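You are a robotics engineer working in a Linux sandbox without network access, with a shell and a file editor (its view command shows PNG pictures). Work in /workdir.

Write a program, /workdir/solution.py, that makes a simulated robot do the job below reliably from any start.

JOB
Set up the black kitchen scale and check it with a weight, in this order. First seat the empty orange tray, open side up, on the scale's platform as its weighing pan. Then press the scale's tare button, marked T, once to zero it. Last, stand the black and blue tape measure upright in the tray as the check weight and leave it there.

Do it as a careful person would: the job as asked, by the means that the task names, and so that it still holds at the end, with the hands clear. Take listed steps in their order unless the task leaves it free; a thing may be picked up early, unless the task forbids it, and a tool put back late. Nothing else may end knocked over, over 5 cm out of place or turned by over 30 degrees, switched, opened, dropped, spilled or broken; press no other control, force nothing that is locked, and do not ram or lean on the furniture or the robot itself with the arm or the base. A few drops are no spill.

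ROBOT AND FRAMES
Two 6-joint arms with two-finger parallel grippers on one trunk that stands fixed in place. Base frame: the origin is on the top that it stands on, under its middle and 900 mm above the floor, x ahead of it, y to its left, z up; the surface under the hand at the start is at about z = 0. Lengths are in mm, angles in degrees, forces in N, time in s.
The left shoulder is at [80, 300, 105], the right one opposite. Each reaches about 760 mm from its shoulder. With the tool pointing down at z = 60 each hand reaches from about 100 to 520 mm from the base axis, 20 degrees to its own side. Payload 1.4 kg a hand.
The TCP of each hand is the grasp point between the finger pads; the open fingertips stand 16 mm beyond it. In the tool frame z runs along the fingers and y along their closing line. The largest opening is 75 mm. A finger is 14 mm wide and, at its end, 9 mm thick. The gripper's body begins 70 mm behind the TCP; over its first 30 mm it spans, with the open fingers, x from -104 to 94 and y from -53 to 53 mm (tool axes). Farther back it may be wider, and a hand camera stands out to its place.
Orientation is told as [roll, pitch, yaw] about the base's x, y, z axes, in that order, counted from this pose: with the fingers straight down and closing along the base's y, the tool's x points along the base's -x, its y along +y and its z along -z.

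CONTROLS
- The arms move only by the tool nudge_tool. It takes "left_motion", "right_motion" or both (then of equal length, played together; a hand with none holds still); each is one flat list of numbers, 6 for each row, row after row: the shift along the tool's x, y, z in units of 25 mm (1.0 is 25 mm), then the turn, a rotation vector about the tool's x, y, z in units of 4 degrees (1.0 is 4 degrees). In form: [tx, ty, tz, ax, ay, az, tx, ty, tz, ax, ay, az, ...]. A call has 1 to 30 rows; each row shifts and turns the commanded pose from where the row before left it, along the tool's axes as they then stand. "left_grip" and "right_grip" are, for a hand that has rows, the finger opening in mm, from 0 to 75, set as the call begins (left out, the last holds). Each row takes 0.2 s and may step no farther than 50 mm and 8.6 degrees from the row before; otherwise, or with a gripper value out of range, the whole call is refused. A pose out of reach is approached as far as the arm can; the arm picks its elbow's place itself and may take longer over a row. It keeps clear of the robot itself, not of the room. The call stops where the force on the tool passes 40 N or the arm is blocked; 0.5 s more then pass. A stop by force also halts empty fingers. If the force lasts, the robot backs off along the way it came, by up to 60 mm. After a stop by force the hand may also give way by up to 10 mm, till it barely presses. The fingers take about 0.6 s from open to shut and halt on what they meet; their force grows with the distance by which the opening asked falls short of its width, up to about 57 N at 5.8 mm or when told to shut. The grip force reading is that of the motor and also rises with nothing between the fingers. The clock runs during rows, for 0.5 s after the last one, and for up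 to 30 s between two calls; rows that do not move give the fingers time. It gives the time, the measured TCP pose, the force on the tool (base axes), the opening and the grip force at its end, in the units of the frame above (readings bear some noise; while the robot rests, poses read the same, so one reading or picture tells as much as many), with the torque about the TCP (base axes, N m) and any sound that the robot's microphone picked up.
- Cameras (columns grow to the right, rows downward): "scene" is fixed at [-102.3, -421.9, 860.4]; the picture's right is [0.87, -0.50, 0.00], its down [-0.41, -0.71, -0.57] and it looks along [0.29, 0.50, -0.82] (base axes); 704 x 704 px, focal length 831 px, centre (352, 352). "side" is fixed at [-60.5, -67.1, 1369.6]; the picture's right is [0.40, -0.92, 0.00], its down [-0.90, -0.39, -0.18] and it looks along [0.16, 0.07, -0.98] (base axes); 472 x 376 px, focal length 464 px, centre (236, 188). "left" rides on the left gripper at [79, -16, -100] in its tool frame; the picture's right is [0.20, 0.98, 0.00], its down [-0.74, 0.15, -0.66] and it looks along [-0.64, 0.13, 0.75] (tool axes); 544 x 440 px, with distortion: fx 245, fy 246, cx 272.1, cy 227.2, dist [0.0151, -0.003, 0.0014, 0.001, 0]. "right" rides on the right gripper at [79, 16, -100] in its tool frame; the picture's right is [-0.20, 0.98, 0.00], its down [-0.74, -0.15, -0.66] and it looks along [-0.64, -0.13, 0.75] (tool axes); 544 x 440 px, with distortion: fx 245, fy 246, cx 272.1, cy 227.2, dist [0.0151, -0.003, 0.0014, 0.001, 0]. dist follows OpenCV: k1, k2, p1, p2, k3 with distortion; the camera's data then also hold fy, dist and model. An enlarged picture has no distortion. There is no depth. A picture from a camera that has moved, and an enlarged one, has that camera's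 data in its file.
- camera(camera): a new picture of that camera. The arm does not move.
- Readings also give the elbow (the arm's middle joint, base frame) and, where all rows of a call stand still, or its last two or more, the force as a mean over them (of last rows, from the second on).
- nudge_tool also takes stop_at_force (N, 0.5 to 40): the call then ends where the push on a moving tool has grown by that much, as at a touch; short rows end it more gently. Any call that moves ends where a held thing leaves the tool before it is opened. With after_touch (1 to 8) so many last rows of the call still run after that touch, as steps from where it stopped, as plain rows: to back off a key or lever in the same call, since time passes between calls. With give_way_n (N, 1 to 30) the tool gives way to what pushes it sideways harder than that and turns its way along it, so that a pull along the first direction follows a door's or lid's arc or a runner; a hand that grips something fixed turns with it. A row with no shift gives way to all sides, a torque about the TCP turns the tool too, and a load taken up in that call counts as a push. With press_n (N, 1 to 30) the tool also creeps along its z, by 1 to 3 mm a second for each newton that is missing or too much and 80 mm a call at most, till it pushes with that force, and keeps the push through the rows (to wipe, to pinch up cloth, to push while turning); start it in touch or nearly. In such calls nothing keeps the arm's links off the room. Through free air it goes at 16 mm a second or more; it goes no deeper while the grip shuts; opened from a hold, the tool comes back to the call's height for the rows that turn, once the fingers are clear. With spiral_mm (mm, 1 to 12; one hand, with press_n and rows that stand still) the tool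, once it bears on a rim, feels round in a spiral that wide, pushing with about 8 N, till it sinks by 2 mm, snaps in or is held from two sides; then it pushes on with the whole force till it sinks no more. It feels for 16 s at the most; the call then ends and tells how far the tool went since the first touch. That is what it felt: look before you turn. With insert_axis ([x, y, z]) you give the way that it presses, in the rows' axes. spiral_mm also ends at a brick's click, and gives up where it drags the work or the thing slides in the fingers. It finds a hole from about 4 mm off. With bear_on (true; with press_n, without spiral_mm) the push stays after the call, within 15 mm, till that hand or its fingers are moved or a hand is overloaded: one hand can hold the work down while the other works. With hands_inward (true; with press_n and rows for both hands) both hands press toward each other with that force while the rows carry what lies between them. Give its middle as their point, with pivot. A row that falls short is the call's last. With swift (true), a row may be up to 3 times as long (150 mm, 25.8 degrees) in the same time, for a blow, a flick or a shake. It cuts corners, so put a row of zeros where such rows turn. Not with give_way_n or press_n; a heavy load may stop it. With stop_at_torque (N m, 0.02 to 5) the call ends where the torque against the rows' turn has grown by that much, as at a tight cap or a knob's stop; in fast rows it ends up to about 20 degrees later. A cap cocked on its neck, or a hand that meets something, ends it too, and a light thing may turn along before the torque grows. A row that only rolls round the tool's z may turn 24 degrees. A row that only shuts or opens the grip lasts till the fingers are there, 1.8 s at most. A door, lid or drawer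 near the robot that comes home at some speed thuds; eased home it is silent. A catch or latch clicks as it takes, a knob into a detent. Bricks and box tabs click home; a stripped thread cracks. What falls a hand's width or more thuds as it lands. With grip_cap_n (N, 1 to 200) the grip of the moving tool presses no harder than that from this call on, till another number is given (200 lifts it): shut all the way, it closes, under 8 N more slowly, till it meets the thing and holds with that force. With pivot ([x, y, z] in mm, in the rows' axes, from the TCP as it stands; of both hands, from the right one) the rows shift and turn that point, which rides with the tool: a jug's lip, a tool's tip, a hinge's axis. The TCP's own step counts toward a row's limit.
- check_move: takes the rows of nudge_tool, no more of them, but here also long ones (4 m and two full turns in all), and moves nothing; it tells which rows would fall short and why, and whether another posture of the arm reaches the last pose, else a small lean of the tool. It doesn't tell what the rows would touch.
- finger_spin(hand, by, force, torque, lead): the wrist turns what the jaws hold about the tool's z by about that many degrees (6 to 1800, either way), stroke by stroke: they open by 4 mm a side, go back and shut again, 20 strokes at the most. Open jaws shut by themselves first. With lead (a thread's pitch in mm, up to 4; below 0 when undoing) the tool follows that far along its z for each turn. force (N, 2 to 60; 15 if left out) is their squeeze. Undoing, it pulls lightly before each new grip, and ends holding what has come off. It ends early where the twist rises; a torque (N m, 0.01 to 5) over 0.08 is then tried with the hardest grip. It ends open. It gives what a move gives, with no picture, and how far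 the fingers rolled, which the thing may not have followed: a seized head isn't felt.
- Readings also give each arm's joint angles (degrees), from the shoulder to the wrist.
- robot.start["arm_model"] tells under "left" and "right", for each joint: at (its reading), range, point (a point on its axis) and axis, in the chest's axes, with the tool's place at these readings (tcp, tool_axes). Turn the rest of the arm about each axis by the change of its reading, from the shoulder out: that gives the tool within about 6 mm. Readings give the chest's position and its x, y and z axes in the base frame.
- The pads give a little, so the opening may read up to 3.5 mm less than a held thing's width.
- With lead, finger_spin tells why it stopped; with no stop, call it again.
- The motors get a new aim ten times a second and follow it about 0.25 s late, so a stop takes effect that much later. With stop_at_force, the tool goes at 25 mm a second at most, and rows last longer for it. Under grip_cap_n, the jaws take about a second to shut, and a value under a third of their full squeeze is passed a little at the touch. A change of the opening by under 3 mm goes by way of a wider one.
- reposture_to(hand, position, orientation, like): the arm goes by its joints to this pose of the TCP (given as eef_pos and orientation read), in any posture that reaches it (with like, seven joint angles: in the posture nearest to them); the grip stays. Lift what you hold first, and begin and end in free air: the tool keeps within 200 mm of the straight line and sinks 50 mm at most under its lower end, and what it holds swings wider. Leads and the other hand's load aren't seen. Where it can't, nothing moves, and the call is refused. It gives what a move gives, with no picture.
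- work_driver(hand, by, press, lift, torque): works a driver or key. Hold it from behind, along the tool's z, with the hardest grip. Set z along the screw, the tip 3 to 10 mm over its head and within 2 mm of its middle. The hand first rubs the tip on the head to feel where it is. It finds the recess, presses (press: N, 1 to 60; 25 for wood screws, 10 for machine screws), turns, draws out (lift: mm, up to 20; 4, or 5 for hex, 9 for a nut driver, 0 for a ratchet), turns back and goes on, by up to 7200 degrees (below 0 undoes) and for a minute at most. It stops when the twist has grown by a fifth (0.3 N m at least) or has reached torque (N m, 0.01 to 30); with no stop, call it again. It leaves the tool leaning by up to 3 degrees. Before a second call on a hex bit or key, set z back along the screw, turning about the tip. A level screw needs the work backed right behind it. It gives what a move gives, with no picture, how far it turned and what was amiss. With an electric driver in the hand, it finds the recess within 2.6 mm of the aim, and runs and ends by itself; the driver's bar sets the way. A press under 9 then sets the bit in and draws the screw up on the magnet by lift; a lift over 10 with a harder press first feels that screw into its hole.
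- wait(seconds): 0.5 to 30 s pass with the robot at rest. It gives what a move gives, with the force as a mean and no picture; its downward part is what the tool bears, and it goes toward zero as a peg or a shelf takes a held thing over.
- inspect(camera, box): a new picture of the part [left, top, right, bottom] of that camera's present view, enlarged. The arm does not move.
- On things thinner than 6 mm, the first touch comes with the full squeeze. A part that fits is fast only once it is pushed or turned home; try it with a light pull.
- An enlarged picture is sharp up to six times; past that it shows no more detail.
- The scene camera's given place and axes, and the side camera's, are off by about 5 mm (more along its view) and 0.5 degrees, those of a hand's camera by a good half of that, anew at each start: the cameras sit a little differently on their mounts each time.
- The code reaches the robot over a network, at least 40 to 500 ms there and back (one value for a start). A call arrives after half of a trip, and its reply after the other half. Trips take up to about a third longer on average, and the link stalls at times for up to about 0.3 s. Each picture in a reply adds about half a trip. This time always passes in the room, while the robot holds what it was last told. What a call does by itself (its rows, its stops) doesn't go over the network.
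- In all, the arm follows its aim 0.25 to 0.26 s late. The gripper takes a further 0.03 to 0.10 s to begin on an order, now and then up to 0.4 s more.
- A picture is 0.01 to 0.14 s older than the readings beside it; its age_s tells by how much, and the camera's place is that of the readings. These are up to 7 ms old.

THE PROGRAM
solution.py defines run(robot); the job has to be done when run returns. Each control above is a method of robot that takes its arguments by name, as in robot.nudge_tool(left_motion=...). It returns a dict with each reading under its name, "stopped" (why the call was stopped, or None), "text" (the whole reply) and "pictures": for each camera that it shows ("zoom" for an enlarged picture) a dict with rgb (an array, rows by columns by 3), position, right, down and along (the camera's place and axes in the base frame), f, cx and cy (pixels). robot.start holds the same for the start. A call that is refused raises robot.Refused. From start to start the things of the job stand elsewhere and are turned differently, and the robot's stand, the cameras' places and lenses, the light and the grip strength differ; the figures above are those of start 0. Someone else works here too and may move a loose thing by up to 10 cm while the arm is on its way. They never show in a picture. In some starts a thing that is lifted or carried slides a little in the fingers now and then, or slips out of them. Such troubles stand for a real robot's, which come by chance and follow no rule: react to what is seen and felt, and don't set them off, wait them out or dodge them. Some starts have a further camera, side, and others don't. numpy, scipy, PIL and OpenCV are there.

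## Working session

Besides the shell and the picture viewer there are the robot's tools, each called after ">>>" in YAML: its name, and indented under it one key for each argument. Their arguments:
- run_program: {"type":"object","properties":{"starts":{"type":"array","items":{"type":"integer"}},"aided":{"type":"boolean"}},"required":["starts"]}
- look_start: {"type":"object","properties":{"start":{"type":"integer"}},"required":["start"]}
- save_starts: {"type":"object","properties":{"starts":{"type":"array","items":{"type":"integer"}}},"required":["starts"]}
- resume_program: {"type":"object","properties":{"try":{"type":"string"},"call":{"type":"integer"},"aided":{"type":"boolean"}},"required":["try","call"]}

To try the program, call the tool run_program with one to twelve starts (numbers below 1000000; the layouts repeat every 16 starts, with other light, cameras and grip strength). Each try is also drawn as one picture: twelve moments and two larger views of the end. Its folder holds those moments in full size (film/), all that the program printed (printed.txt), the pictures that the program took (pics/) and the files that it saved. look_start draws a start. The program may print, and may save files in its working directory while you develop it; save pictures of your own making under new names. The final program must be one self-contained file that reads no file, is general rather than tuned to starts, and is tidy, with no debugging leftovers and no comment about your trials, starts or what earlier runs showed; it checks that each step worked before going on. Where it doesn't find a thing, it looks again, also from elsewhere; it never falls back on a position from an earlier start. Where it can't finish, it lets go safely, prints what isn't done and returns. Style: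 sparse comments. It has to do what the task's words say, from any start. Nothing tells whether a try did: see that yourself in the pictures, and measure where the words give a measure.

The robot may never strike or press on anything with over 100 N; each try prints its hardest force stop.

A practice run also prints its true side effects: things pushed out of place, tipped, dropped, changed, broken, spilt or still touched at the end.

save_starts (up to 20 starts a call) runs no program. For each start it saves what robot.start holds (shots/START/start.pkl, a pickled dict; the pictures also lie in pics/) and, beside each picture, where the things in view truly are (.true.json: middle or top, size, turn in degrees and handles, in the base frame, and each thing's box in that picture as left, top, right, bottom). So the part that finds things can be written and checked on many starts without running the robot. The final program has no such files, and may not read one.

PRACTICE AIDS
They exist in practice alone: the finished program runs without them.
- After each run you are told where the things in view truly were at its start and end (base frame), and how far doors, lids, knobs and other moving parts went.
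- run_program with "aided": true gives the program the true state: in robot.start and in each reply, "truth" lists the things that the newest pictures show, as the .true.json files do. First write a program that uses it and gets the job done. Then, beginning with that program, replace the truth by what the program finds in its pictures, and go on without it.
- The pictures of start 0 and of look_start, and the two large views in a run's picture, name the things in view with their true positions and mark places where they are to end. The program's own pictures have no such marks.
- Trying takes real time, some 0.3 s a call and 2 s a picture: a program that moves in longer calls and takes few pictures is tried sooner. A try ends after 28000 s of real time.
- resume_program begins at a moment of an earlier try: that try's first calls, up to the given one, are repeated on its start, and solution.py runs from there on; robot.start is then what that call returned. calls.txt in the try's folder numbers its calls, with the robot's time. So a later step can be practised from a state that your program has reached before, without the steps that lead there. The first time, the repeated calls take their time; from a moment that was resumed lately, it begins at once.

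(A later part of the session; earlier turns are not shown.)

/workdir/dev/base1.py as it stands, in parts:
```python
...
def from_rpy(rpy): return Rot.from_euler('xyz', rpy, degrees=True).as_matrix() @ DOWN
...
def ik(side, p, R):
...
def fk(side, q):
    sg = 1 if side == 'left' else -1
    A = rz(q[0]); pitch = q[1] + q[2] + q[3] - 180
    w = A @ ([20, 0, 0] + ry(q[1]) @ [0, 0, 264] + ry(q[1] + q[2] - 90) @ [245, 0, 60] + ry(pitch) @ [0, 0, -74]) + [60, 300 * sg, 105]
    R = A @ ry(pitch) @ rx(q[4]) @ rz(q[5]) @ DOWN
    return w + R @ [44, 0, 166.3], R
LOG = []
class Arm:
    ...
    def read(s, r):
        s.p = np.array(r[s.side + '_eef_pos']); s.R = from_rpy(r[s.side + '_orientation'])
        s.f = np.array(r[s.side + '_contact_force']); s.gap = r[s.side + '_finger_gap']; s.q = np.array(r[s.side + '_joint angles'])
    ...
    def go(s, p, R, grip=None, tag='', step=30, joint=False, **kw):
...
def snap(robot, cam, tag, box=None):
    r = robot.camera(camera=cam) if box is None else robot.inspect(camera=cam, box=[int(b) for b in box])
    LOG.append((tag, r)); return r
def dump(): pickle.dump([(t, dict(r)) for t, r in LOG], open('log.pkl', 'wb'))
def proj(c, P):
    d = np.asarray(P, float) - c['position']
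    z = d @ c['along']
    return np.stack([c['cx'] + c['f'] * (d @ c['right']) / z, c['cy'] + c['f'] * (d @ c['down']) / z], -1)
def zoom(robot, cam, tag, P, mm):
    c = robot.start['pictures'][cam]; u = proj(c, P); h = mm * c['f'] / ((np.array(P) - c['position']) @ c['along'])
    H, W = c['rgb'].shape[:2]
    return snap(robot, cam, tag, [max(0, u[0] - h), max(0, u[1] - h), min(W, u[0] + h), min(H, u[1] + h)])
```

```bash
cd /workdir/dev; cat > sheet.py <<'EOF'
import sys,pickle,cv2,numpy as np,re
def load(run):
    import glob
    d=glob.glob(f'/workdir/runs/{run}*')[0]
    return pickle.load(open(d+'/log.pkl','rb'))
def pics(run,pat='.*'):
    out=[]
    for t,r in load(run):
        for c,p in r.get('pictures',{}).items():
            if re.fullmatch(pat,t): out.append((t,p))
    return out
def sheet(items,path,cols=3,w=544,h=440):
    ims=[]
    for t,p in items:
        im=(p['rgb'][:,:,::-1] if isinstance(p,dict) else p).copy()
        s=min(w/im.shape[1],h/im.shape[0]); im=cv2.resize(im,None,fx=s,fy=s,interpolation=cv2.INTER_AREA)
        c=np.zeros((h,w,3),np.uint8); c[:im.shape[0],:im.shape[1]]=im[:h,:w]
        cv2.putText(c,t,(5,20),0,.6,(0,0,255),2); ims.append(c)
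    while len(ims)%cols: ims.append(np.zeros((h,w,3),np.uint8))
    cv2.imwrite(path,np.vstack([np.hstack(ims[i:i+cols]) for i in range(0,len(ims),cols)]))
if __name__=='__main__':
    sheet(pics(sys.argv[1],sys.argv[2]),'/workdir/tmp/'+sys.argv[3]+'.png',*map(int,sys.argv[4:]))
EOF
python3 sheet.py 004 'L[0123478 9]|Lside' a; python3 sheet.py 004 'z.*|R[678]z' b 3 600 600
```

```text
(no output)
```

View /workdir/tmp/a.png

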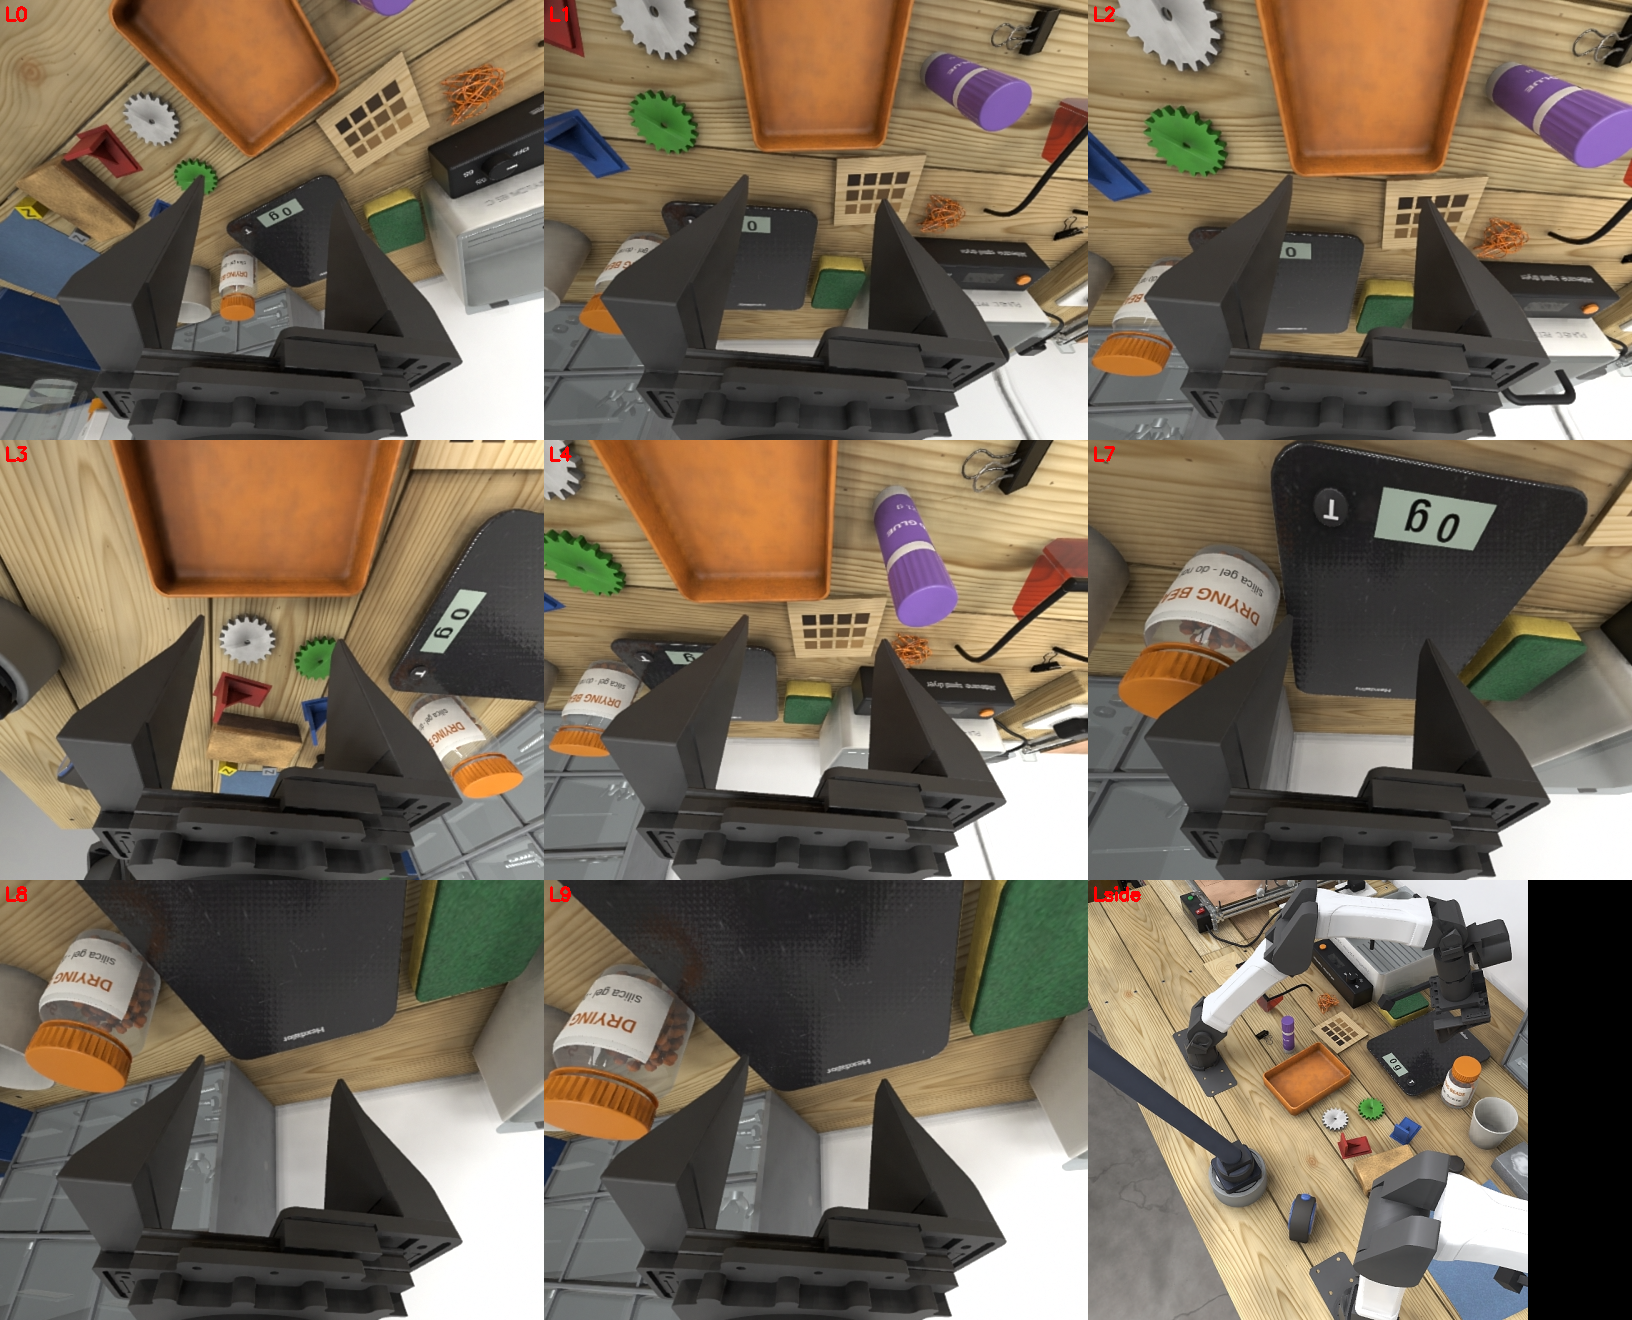

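View /workdir/tmp/b.png

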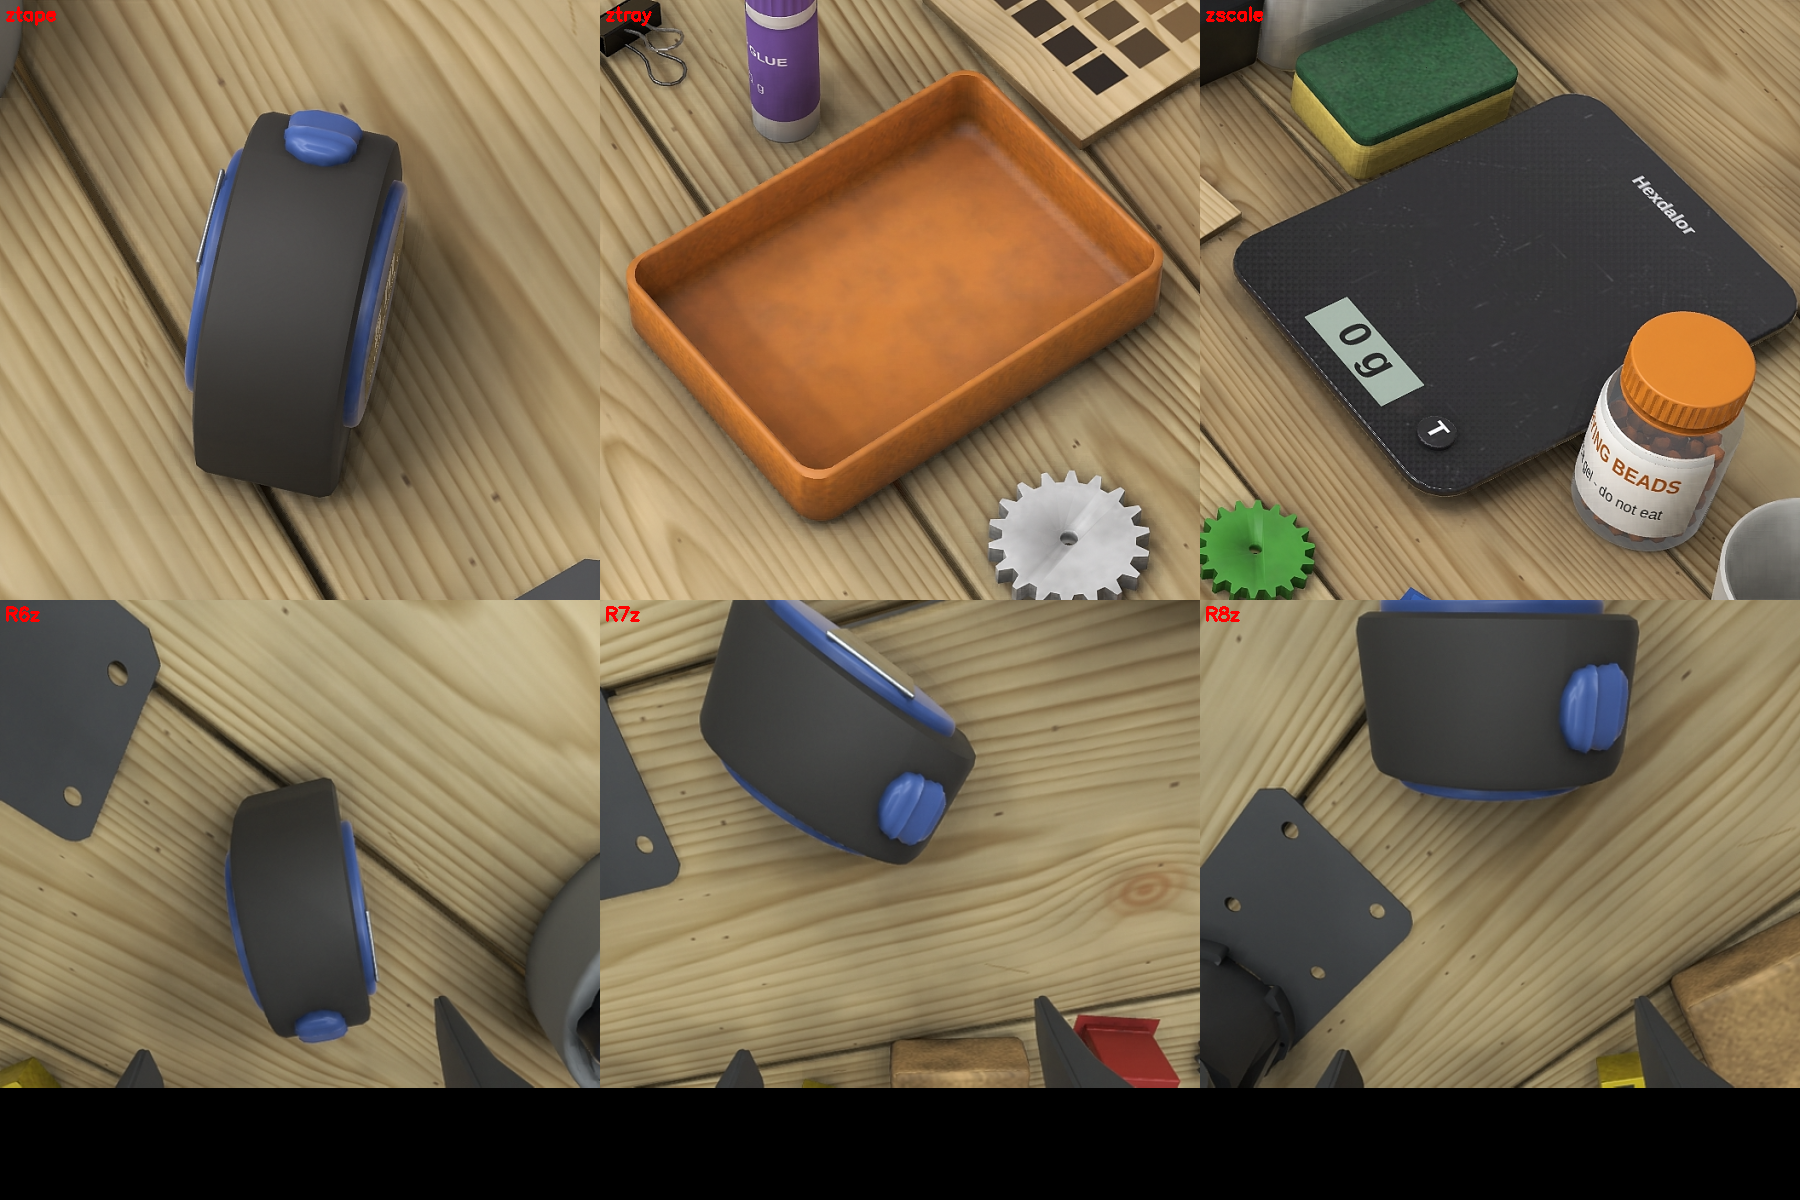

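```bash
cd /workdir/dev; cat > mosaic.py <<'EOF'
from sheet import *
from base1 import *
def rect(c,z,x0,x1,y0,y1,s):
    # image rows: -x ; cols: -y (view from above with x up)
    xs=x1-(np.arange(int((x1-x0)*s))+.5)/s; ys=y1-(np.arange(int((y1-y0)*s))+.5)/s
    X,Y=np.meshgrid(xs,ys,indexing='ij')
    u=proj(c,np.stack([X,Y,np.full_like(X,z)],-1)).astype(np.float32)-.5
    H,W=c['rgb'].shape[:2]
    ok=(u[...,0]>1)&(u[...,0]<W-2)&(u[...,1]>1)&(u[...,1]<H-2)
    return cv2.remap(c['rgb'][:,:,::-1].copy(),u[...,0],u[...,1],cv2.INTER_CUBIC),ok
def mosaic(cs,z,x0,x1,y0,y1,s):
    acc=0;n=0
    for c in cs:
        im,ok=rect(c,z,x0,x1,y0,y1,s); w=cv2.distanceTransform(ok.astype(np.uint8),cv2.DIST_L2,3).clip(0,300)**2; acc=acc+im*w[...,None]; n=n+w
    return (acc/np.maximum(n,1e-6)[...,None]).astype(np.uint8)
if __name__=='__main__':
    cs=[p for t,p in pics('004','mosaic')]
    m=mosaic(cs,0,-120,620,-350,400,2)
    cv2.imwrite('../tmp/a.png',m)
    m=mosaic(cs,18,360,600,-40,180,4)
    for x in range(360,600,20): cv2.putText(m,str(x),(0,int((600-x)*4)),0,.4,(0,255,255),1); cv2.line(m,(0,(600-x)*4),(40,(600-x)*4),(0,255,255))
    for y in range(-40,180,20): cv2.putText(m,str(y),(int((180-y)*4),12),0,.4,(0,255,255),1); cv2.line(m,((180-y)*4,0),((180-y)*4,30),(0,255,255))
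    cv2.imwrite('../tmp/b.png',m)
EOF
python3 mosaic.py
```

```text
(no output)
```

View /workdir/tmp/a.png

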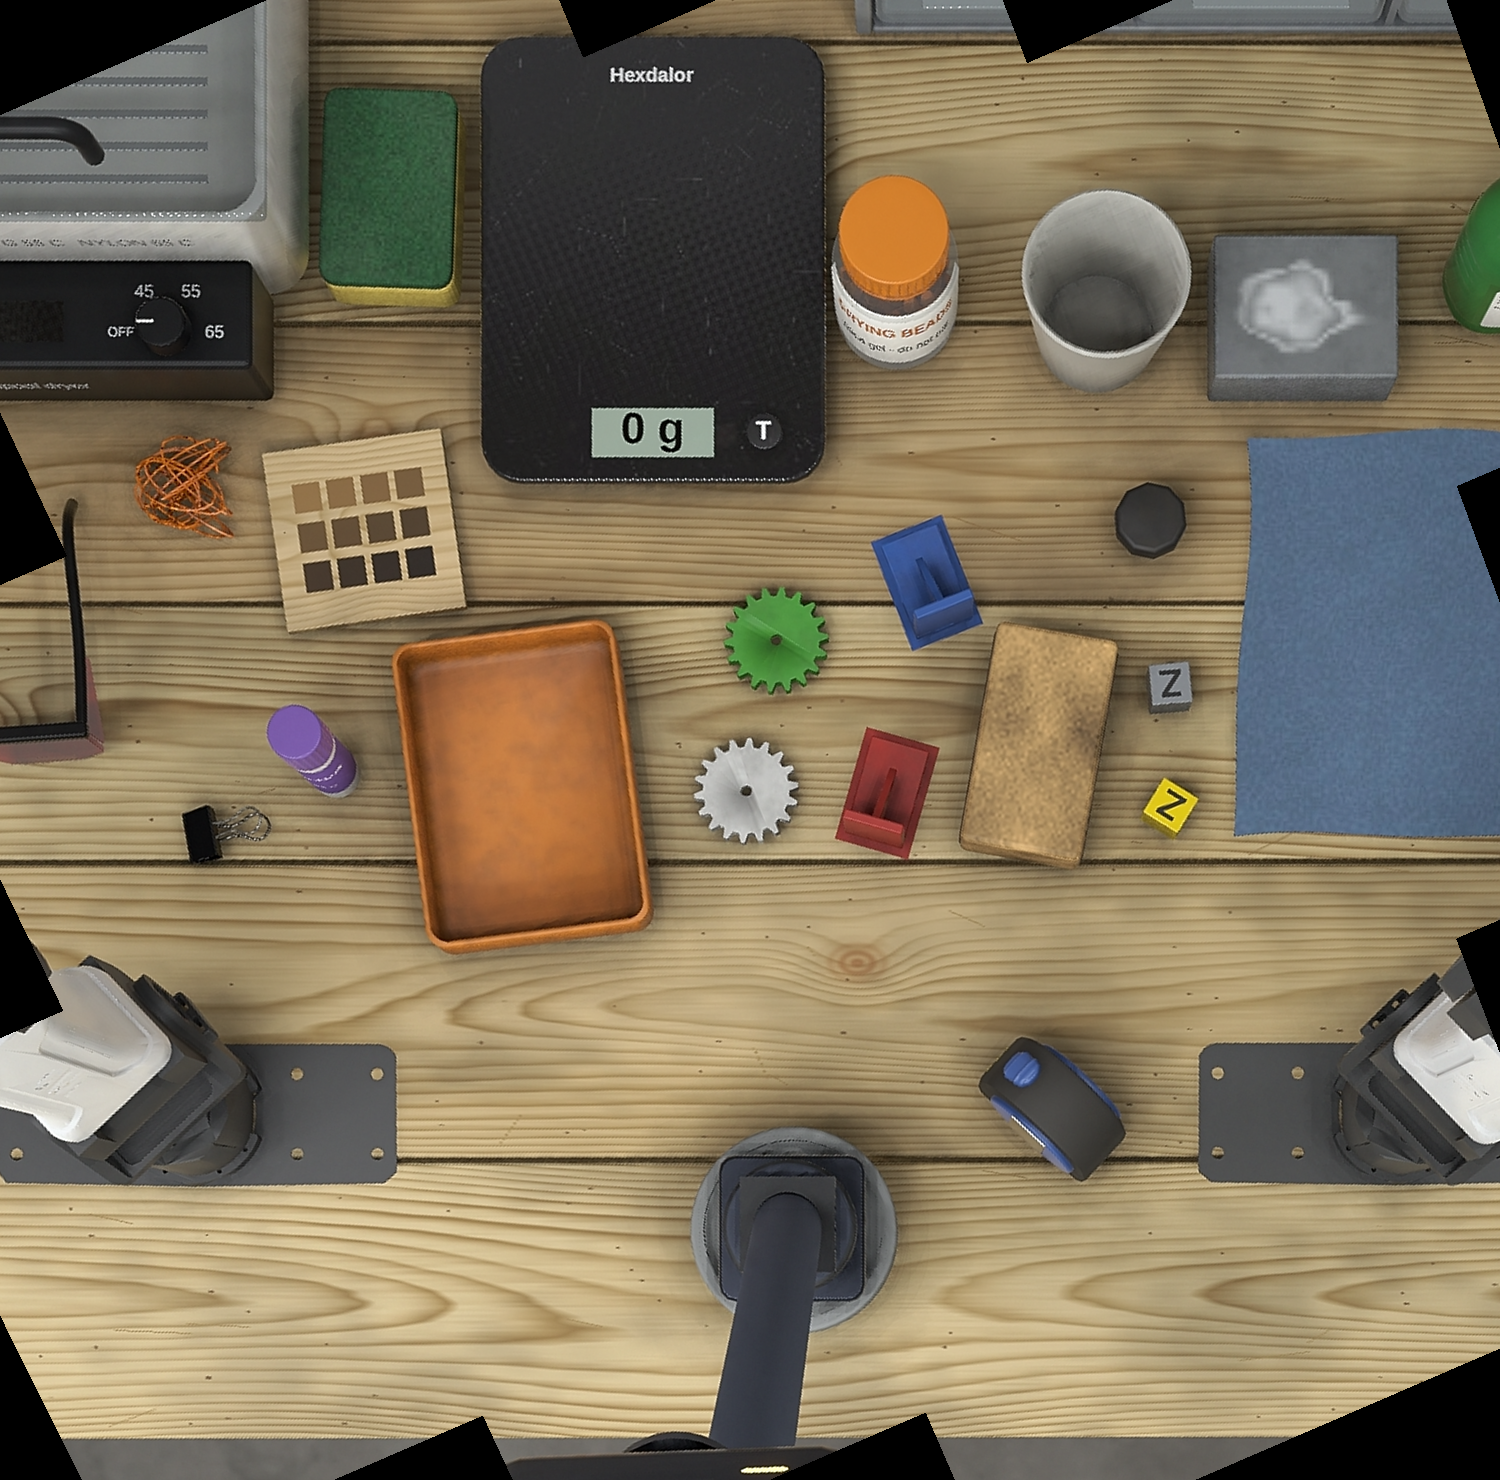

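View /workdir/tmp/b.png

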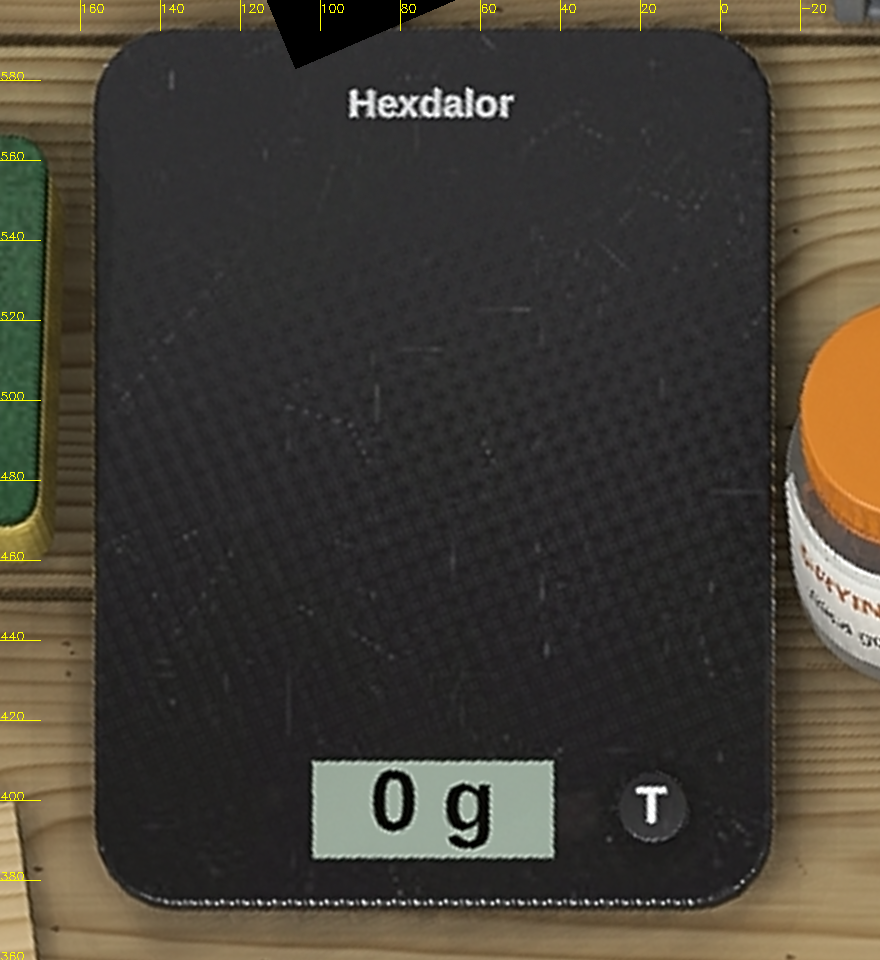

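```bash
cd /workdir/dev
cat > truepose.py <<'EOF'
from mosaic import *
import os
X0,X1,Y0,Y1,S=-120,620,-350,400,2
if os.path.exists('map0.png'): M0=cv2.imread('map0.png'); M18=cv2.imread('map18.png')
else:
    cs=[dict(p,position=p['position']-[3.5,1.8,0]) for t,p in pics('004','mosaic')]
    M0=mosaic(cs,0,X0,X1,Y0,Y1,S); M18=mosaic(cs,18,X0,X1,Y0,Y1,S); cv2.imwrite('map0.png',M0); cv2.imwrite('map18.png',M18)
def undist(c):
    if 'dist' not in c: return c
    K=np.array([[c['f'],0,c['cx']-.5],[0,c['fy'],c['cy']-.5],[0,0,1]]); K2=K.copy(); K2[1,1]=c['f']
    d={k:v for k,v in c.items() if k not in('dist','fy')}; d['rgb']=cv2.undistort(c['rgb'],K,np.array(c['dist']),None,K2); return d
def camR(c): return np.stack([c['right'],c['down'],c['along']],1)
def hp(im):
    g=cv2.cvtColor(im,cv2.COLOR_BGR2GRAY).astype(np.float32); return cv2.GaussianBlur(g,(0,0),1.3)-cv2.GaussianBlur(g,(0,0),8)
H0,H18=hp(M0),hp(M18)
def true_cam(c,shift=(0,0),vis=None):
    """shift: where start 0's frame origin lies in this start's frame"""
    c=undist(c); c=dict(c,position=c['position']-[shift[0],shift[1],0])
    for it,(rad,thr) in enumerate([(50,4),(16,2),(8,1.2)]):
        P=[];U=[]
        for z,Hm in((0,H0),(18,H18)):
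            with np.errstate(all='ignore'): im,ok=rect(c,z,X0,X1,Y0,Y1,S)
            h=hp(im); w=24
            for i in range(w+rad,h.shape[0]-w-rad,20):
                for j in range(w+rad,h.shape[1]-w-rad,20):
                    x,y=X1-i/S,Y1-j/S
                    onscale=372<x<590 and -13<y<153
                    if onscale!=(z==18): continue
                    d=np.array([x,y,z])-c['position']
                    if d@c['along']<20 or np.linalg.norm(d)>3.2*-d[2]: continue
                    if not(ok[i-w,j-w] and ok[i+w,j+w] and ok[i-w,j+w] and ok[i+w,j-w]): continue
                    r=cv2.matchTemplate(Hm[i-w-rad:i+w+rad,j-w-rad:j+w+rad],h[i-w:i+w,j-w:j+w],cv2.TM_CCOEFF_NORMED)
                    _,m,_,(a,b)=cv2.minMaxLoc(r)
                    if m<.7 or min(a,b)<1 or max(a,b)>2*rad-1: continue
                    r2=r.copy(); cv2.circle(r2,(a,b),6,0,-1)
                    if r2.max()>m-.03: continue
                    da=(r[b,a+1]-r[b,a-1])/(2*(2*r[b,a]-r[b,a+1]-r[b,a-1])); db=(r[b+1,a]-r[b-1,a])/(2*(2*r[b,a]-r[b+1,a]-r[b-1,a]))
                    P.append([x-(b+db-rad)/S,y-(a+da-rad)/S,z]); U.append(proj(c,[x,y,z]))
        if len(P)<10: return None
        K=np.array([[c['f'],0,c['cx']],[0,c['f'],c['cy']],[0,0,1]]); P=np.array(P);U=np.array(U)
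        R=camR(c).T
        ok,rv,tv,inl=cv2.solvePnPRansac(P,U,K,None,cv2.Rodrigues(R)[0],(-R@c['position']).reshape(3,1),True,1000,thr)
        if not ok: return None
        R=cv2.Rodrigues(rv)[0]
        c=dict(c,position=(-R.T@tv).ravel(),right=R[0],down=R[1],along=R[2],inl=(len(inl),len(P)))
    return dict(c,position=c['position']+[shift[0],shift[1],0])
def report(run,pat,shift=(0,0)):
    last=None; out={}
    for t,r in load(run):
        if 'time_s' in r: last=r
        for cam,p in r.get('pictures',{}).items():
            if cam in('left','right') and re.fullmatch(pat,t):
                c=true_cam(p,shift)
                if c is None: print(t,'fail'); continue
                dR=camR(c)@camR(p).T; tcp=np.array(last[cam+'_eef_pos']); Rt=from_rpy(last[cam+'_orientation'])
                tt=c['position']+dR@(tcp-p['position'])
                rv=Rot.from_matrix(dR).as_rotvec(degrees=True)
                print(t,c['inl'],'q',ik(cam,tcp,Rt),'rot base',rv,'tool',Rt.T@rv,'dcam',c['position']-p['position'],'dtcp',tt-tcp)
                out[t]=c
    return out
if __name__=='__main__':
    o=report(sys.argv[1],sys.argv[2],tuple(map(float,sys.argv[3:5])) or (0,0)); pickle.dump(o,open(f'true_{sys.argv[1]}.pkl','wb'))
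EOF
time python3 truepose.py 004 '[LR]\d'
```

```text
L0 (299, 430) q [-40.3   3.6  90.1  80.9   0.    0.2] rot base [ 2.9 -2.3 -3.9] tool [-3.3  0.1  4.2] dcam [ 3.8  3.5 -2.2] dtcp [ 4.6  2.8 -1.2]
L1 (218, 319) q [-33.    9.2  93.2  77.8   0.3  32.8] rot base [ 2.7 -2.1 -4.4] tool [-2.7 -2.2  4.4] dcam [-2.3  6.1 -6.5] dtcp [ 2.6  4.4 -2.7]
L2 (144, 267) q [-33.1   9.4 102.   68.5   0.2  33. ] rot base [ 2.5 -2.4 -4.3] tool [-2.4 -2.4  4.3] dcam [-2.5  6.9 -7. ] dtcp [ 2.8  4.9 -2.9]
L3 (166, 251) q [-58.2   8.5 101.2  69.9  -0.3 -31. ] rot base [ 2.8 -3.2 -4. ] tool [-3.2  2.7  4.1] dcam [ 7.9 -5.   1.6] dtcp [ 7.9 -1.4 -1.2]
L4 (134, 221) q [-31.1 -12.1 120.   59.4   7.5  29.3] rot base [ 2.7 -1.1 -3.7] tool [-1.7 -1.1  4.3] dcam [ 1.   9.9 -4.7] dtcp [ 3.3  6.7 -2.2]
L5 (132, 219) q [-31.1 -12.1 120.   59.4   7.5  29.3] rot base [ 3.  -0.6 -3.6] tool [-2.  -0.5  4.3] dcam [ 2.3  8.6 -3.2] dtcp [ 3.9  6.1 -1.4]
L6 (142, 213) q [-31.1 -12.1 120.   59.4   7.5  29.3] rot base [ 2.8 -1.  -3.6] tool [-1.8 -0.9  4.2] dcam [ 1.1  9.2 -4.1] dtcp [ 3.3  6.4 -1.7]
L7 (71, 87) q [-34.6  46.2  49.   76.    6.1  34.6] rot base [ 4.1 -1.8 -3.5] tool [-3.4 -1.9  4.2] dcam [-0.2  3.4 -4. ] dtcp [3.4 3.2 0.3]
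L8 (16, 32) q [-28.3  37.4  54.8  63.8  -0.5  -1.3] rot base [-1.7  0.5 -1.9] tool [ 2.3 -0.4  1. ] dcam [10.3 14.4  0.1] dtcp [8.3 9.3 0.5]
L9 (16, 23) q [-27.8  41.5  55.3  62.7  -1.1  -2. ] rot base [ 3.3  8.4 -1.9] tool [1.9 9.  1.2] dcam [27.6 -2.4 32.2] dtcp [15.4 -1.3 15.7]
R0 (325, 506) q [45.3 20.7 68.6 85.3  0.   0. ] rot base [-0.9  0.4 -0.7] tool [0.4 0.9 0.7] dcam [-5.4  0.5  0.6] dtcp [-5.5 -1.7 -0.7]
R1 (202, 277) q [62.3 48.3 36.6 80.1 -0.5 -2.6] rot base [-2.4  0.7 -0.7] tool [0.7 2.4 0.5] dcam [-2.5 -0.6 -0.2] dtcp [-2.6 -4.6 -4.3]
R2 (97, 139) q [44.5 41.9 43.5 65.2 -2.3 -3.2] rot base [-1.3  0.7 -0.4] tool [0.7 1.4 0. ] dcam [-4.6 -0.2 -3.7] dtcp [-4.8 -1.9 -6.3]
R3 (37, 43) q [41.  43.8 44.  52.2 -1.2 -1.4] rot base [-0.9  0.9 -0.3] tool [0.3 1.2 0.1] dcam [-7.2 -1.4 -2.1] dtcp [-7.3 -2.4 -4.6]
R4 (308, 516) q [44.7 21.7 68.2 84.5 -0.1  0.7] rot base [-1.1  0.5 -1. ] tool [0.5 1.1 1. ] dcam [-4.9  1.1  1.1] dtcp [-4.9 -2.  -0.4]
R5 (466, 571) q [ 73.1  -5.9 104.7  81.4  -0.  -25.8] rot base [-1.3  0.9 -0.7] tool [0.2 1.5 0.7] dcam [ 0.3 -1.7  2.6] dtcp [-0.7 -4.7  0.6]
R6 (27, 357) q [ 79.8 -11.3 119.2  72.4   0.3 -32.8] rot base [-1.2  0.4 -0.8] tool [0.5 1.1 0.8] dcam [-0.  -3.3  1.4] dtcp [-0.1 -6.3  0. ]
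R7 (238, 286) q [ 59.6 -14.4 120.4  73.6   0.3 -59.4] rot base [-0.5  0.2 -0.5] tool [0.5 0.2 0.5] dcam [-1.  -1.6  0.2] dtcp [-1.4 -3.2  0.1]
R8 (16, 324) q [ 50.7 -30.  129.8  80.1   0.2 -80.8] rot base [ 0.2  0.3 -0.7] tool [-0.   0.3  0.7] dcam [ 1.9 -2.9  0.2] dtcp [ 0.8 -3.2 -0.2]
R9 (317, 396) q [ 85.1  -5.9 111.7  74.5  -0.    4.4] rot base [-1.3  0.2 -1. ] tool [-0.2  1.3  1. ] dcam [-1.  -6.2  1.7] dtcp [-0.1 -8.8 -0. ]
real	3m16.212s
user	2m43.981s
sys	0m19.742s
```

```bash
cd /workdir/dev
cat base1.py > ../solution.py; cat >> ../solution.py <<'EOF'
def run(robot):
    L = Arm(robot, 'left'); R = Arm(robot, 'right')
    T = {o['name']: o for o in robot.start['truth']}
    LOG.append(('start', robot.start))
    zoom(robot, 'scene', 'zgripL', L.p + [30, 0, 90], 170)
    for a, sg in ((L, 1), (R, -1)):
        q = ik(a.side, a.p, a.R)
        p, Rr = fk(a.side, np.array([q[0], -12, 95, 85, 0, 0]))
        a.go(p, Rr, tag='up', joint=True)
        p, Rr = fk(a.side, np.array([55 * sg, -12, 95, 85, 0, 0]))
        a.go(p, Rr, tag='park', joint=True)
    snap(robot, 'scene', 'scene'); snap(robot, 'side', 'side')
    zoom(robot, 'scene', 'ztape', T['tape measure']['centre'], 75)
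    zoom(robot, 'scene', 'ztray', T['printed tray']['centre'], 115)
    zoom(robot, 'scene', 'zscale', np.array(T['kitchen scale pan']['top']) - [18, 0, 0], 160)
    dump()
EOF
```

```text
(no output)
```

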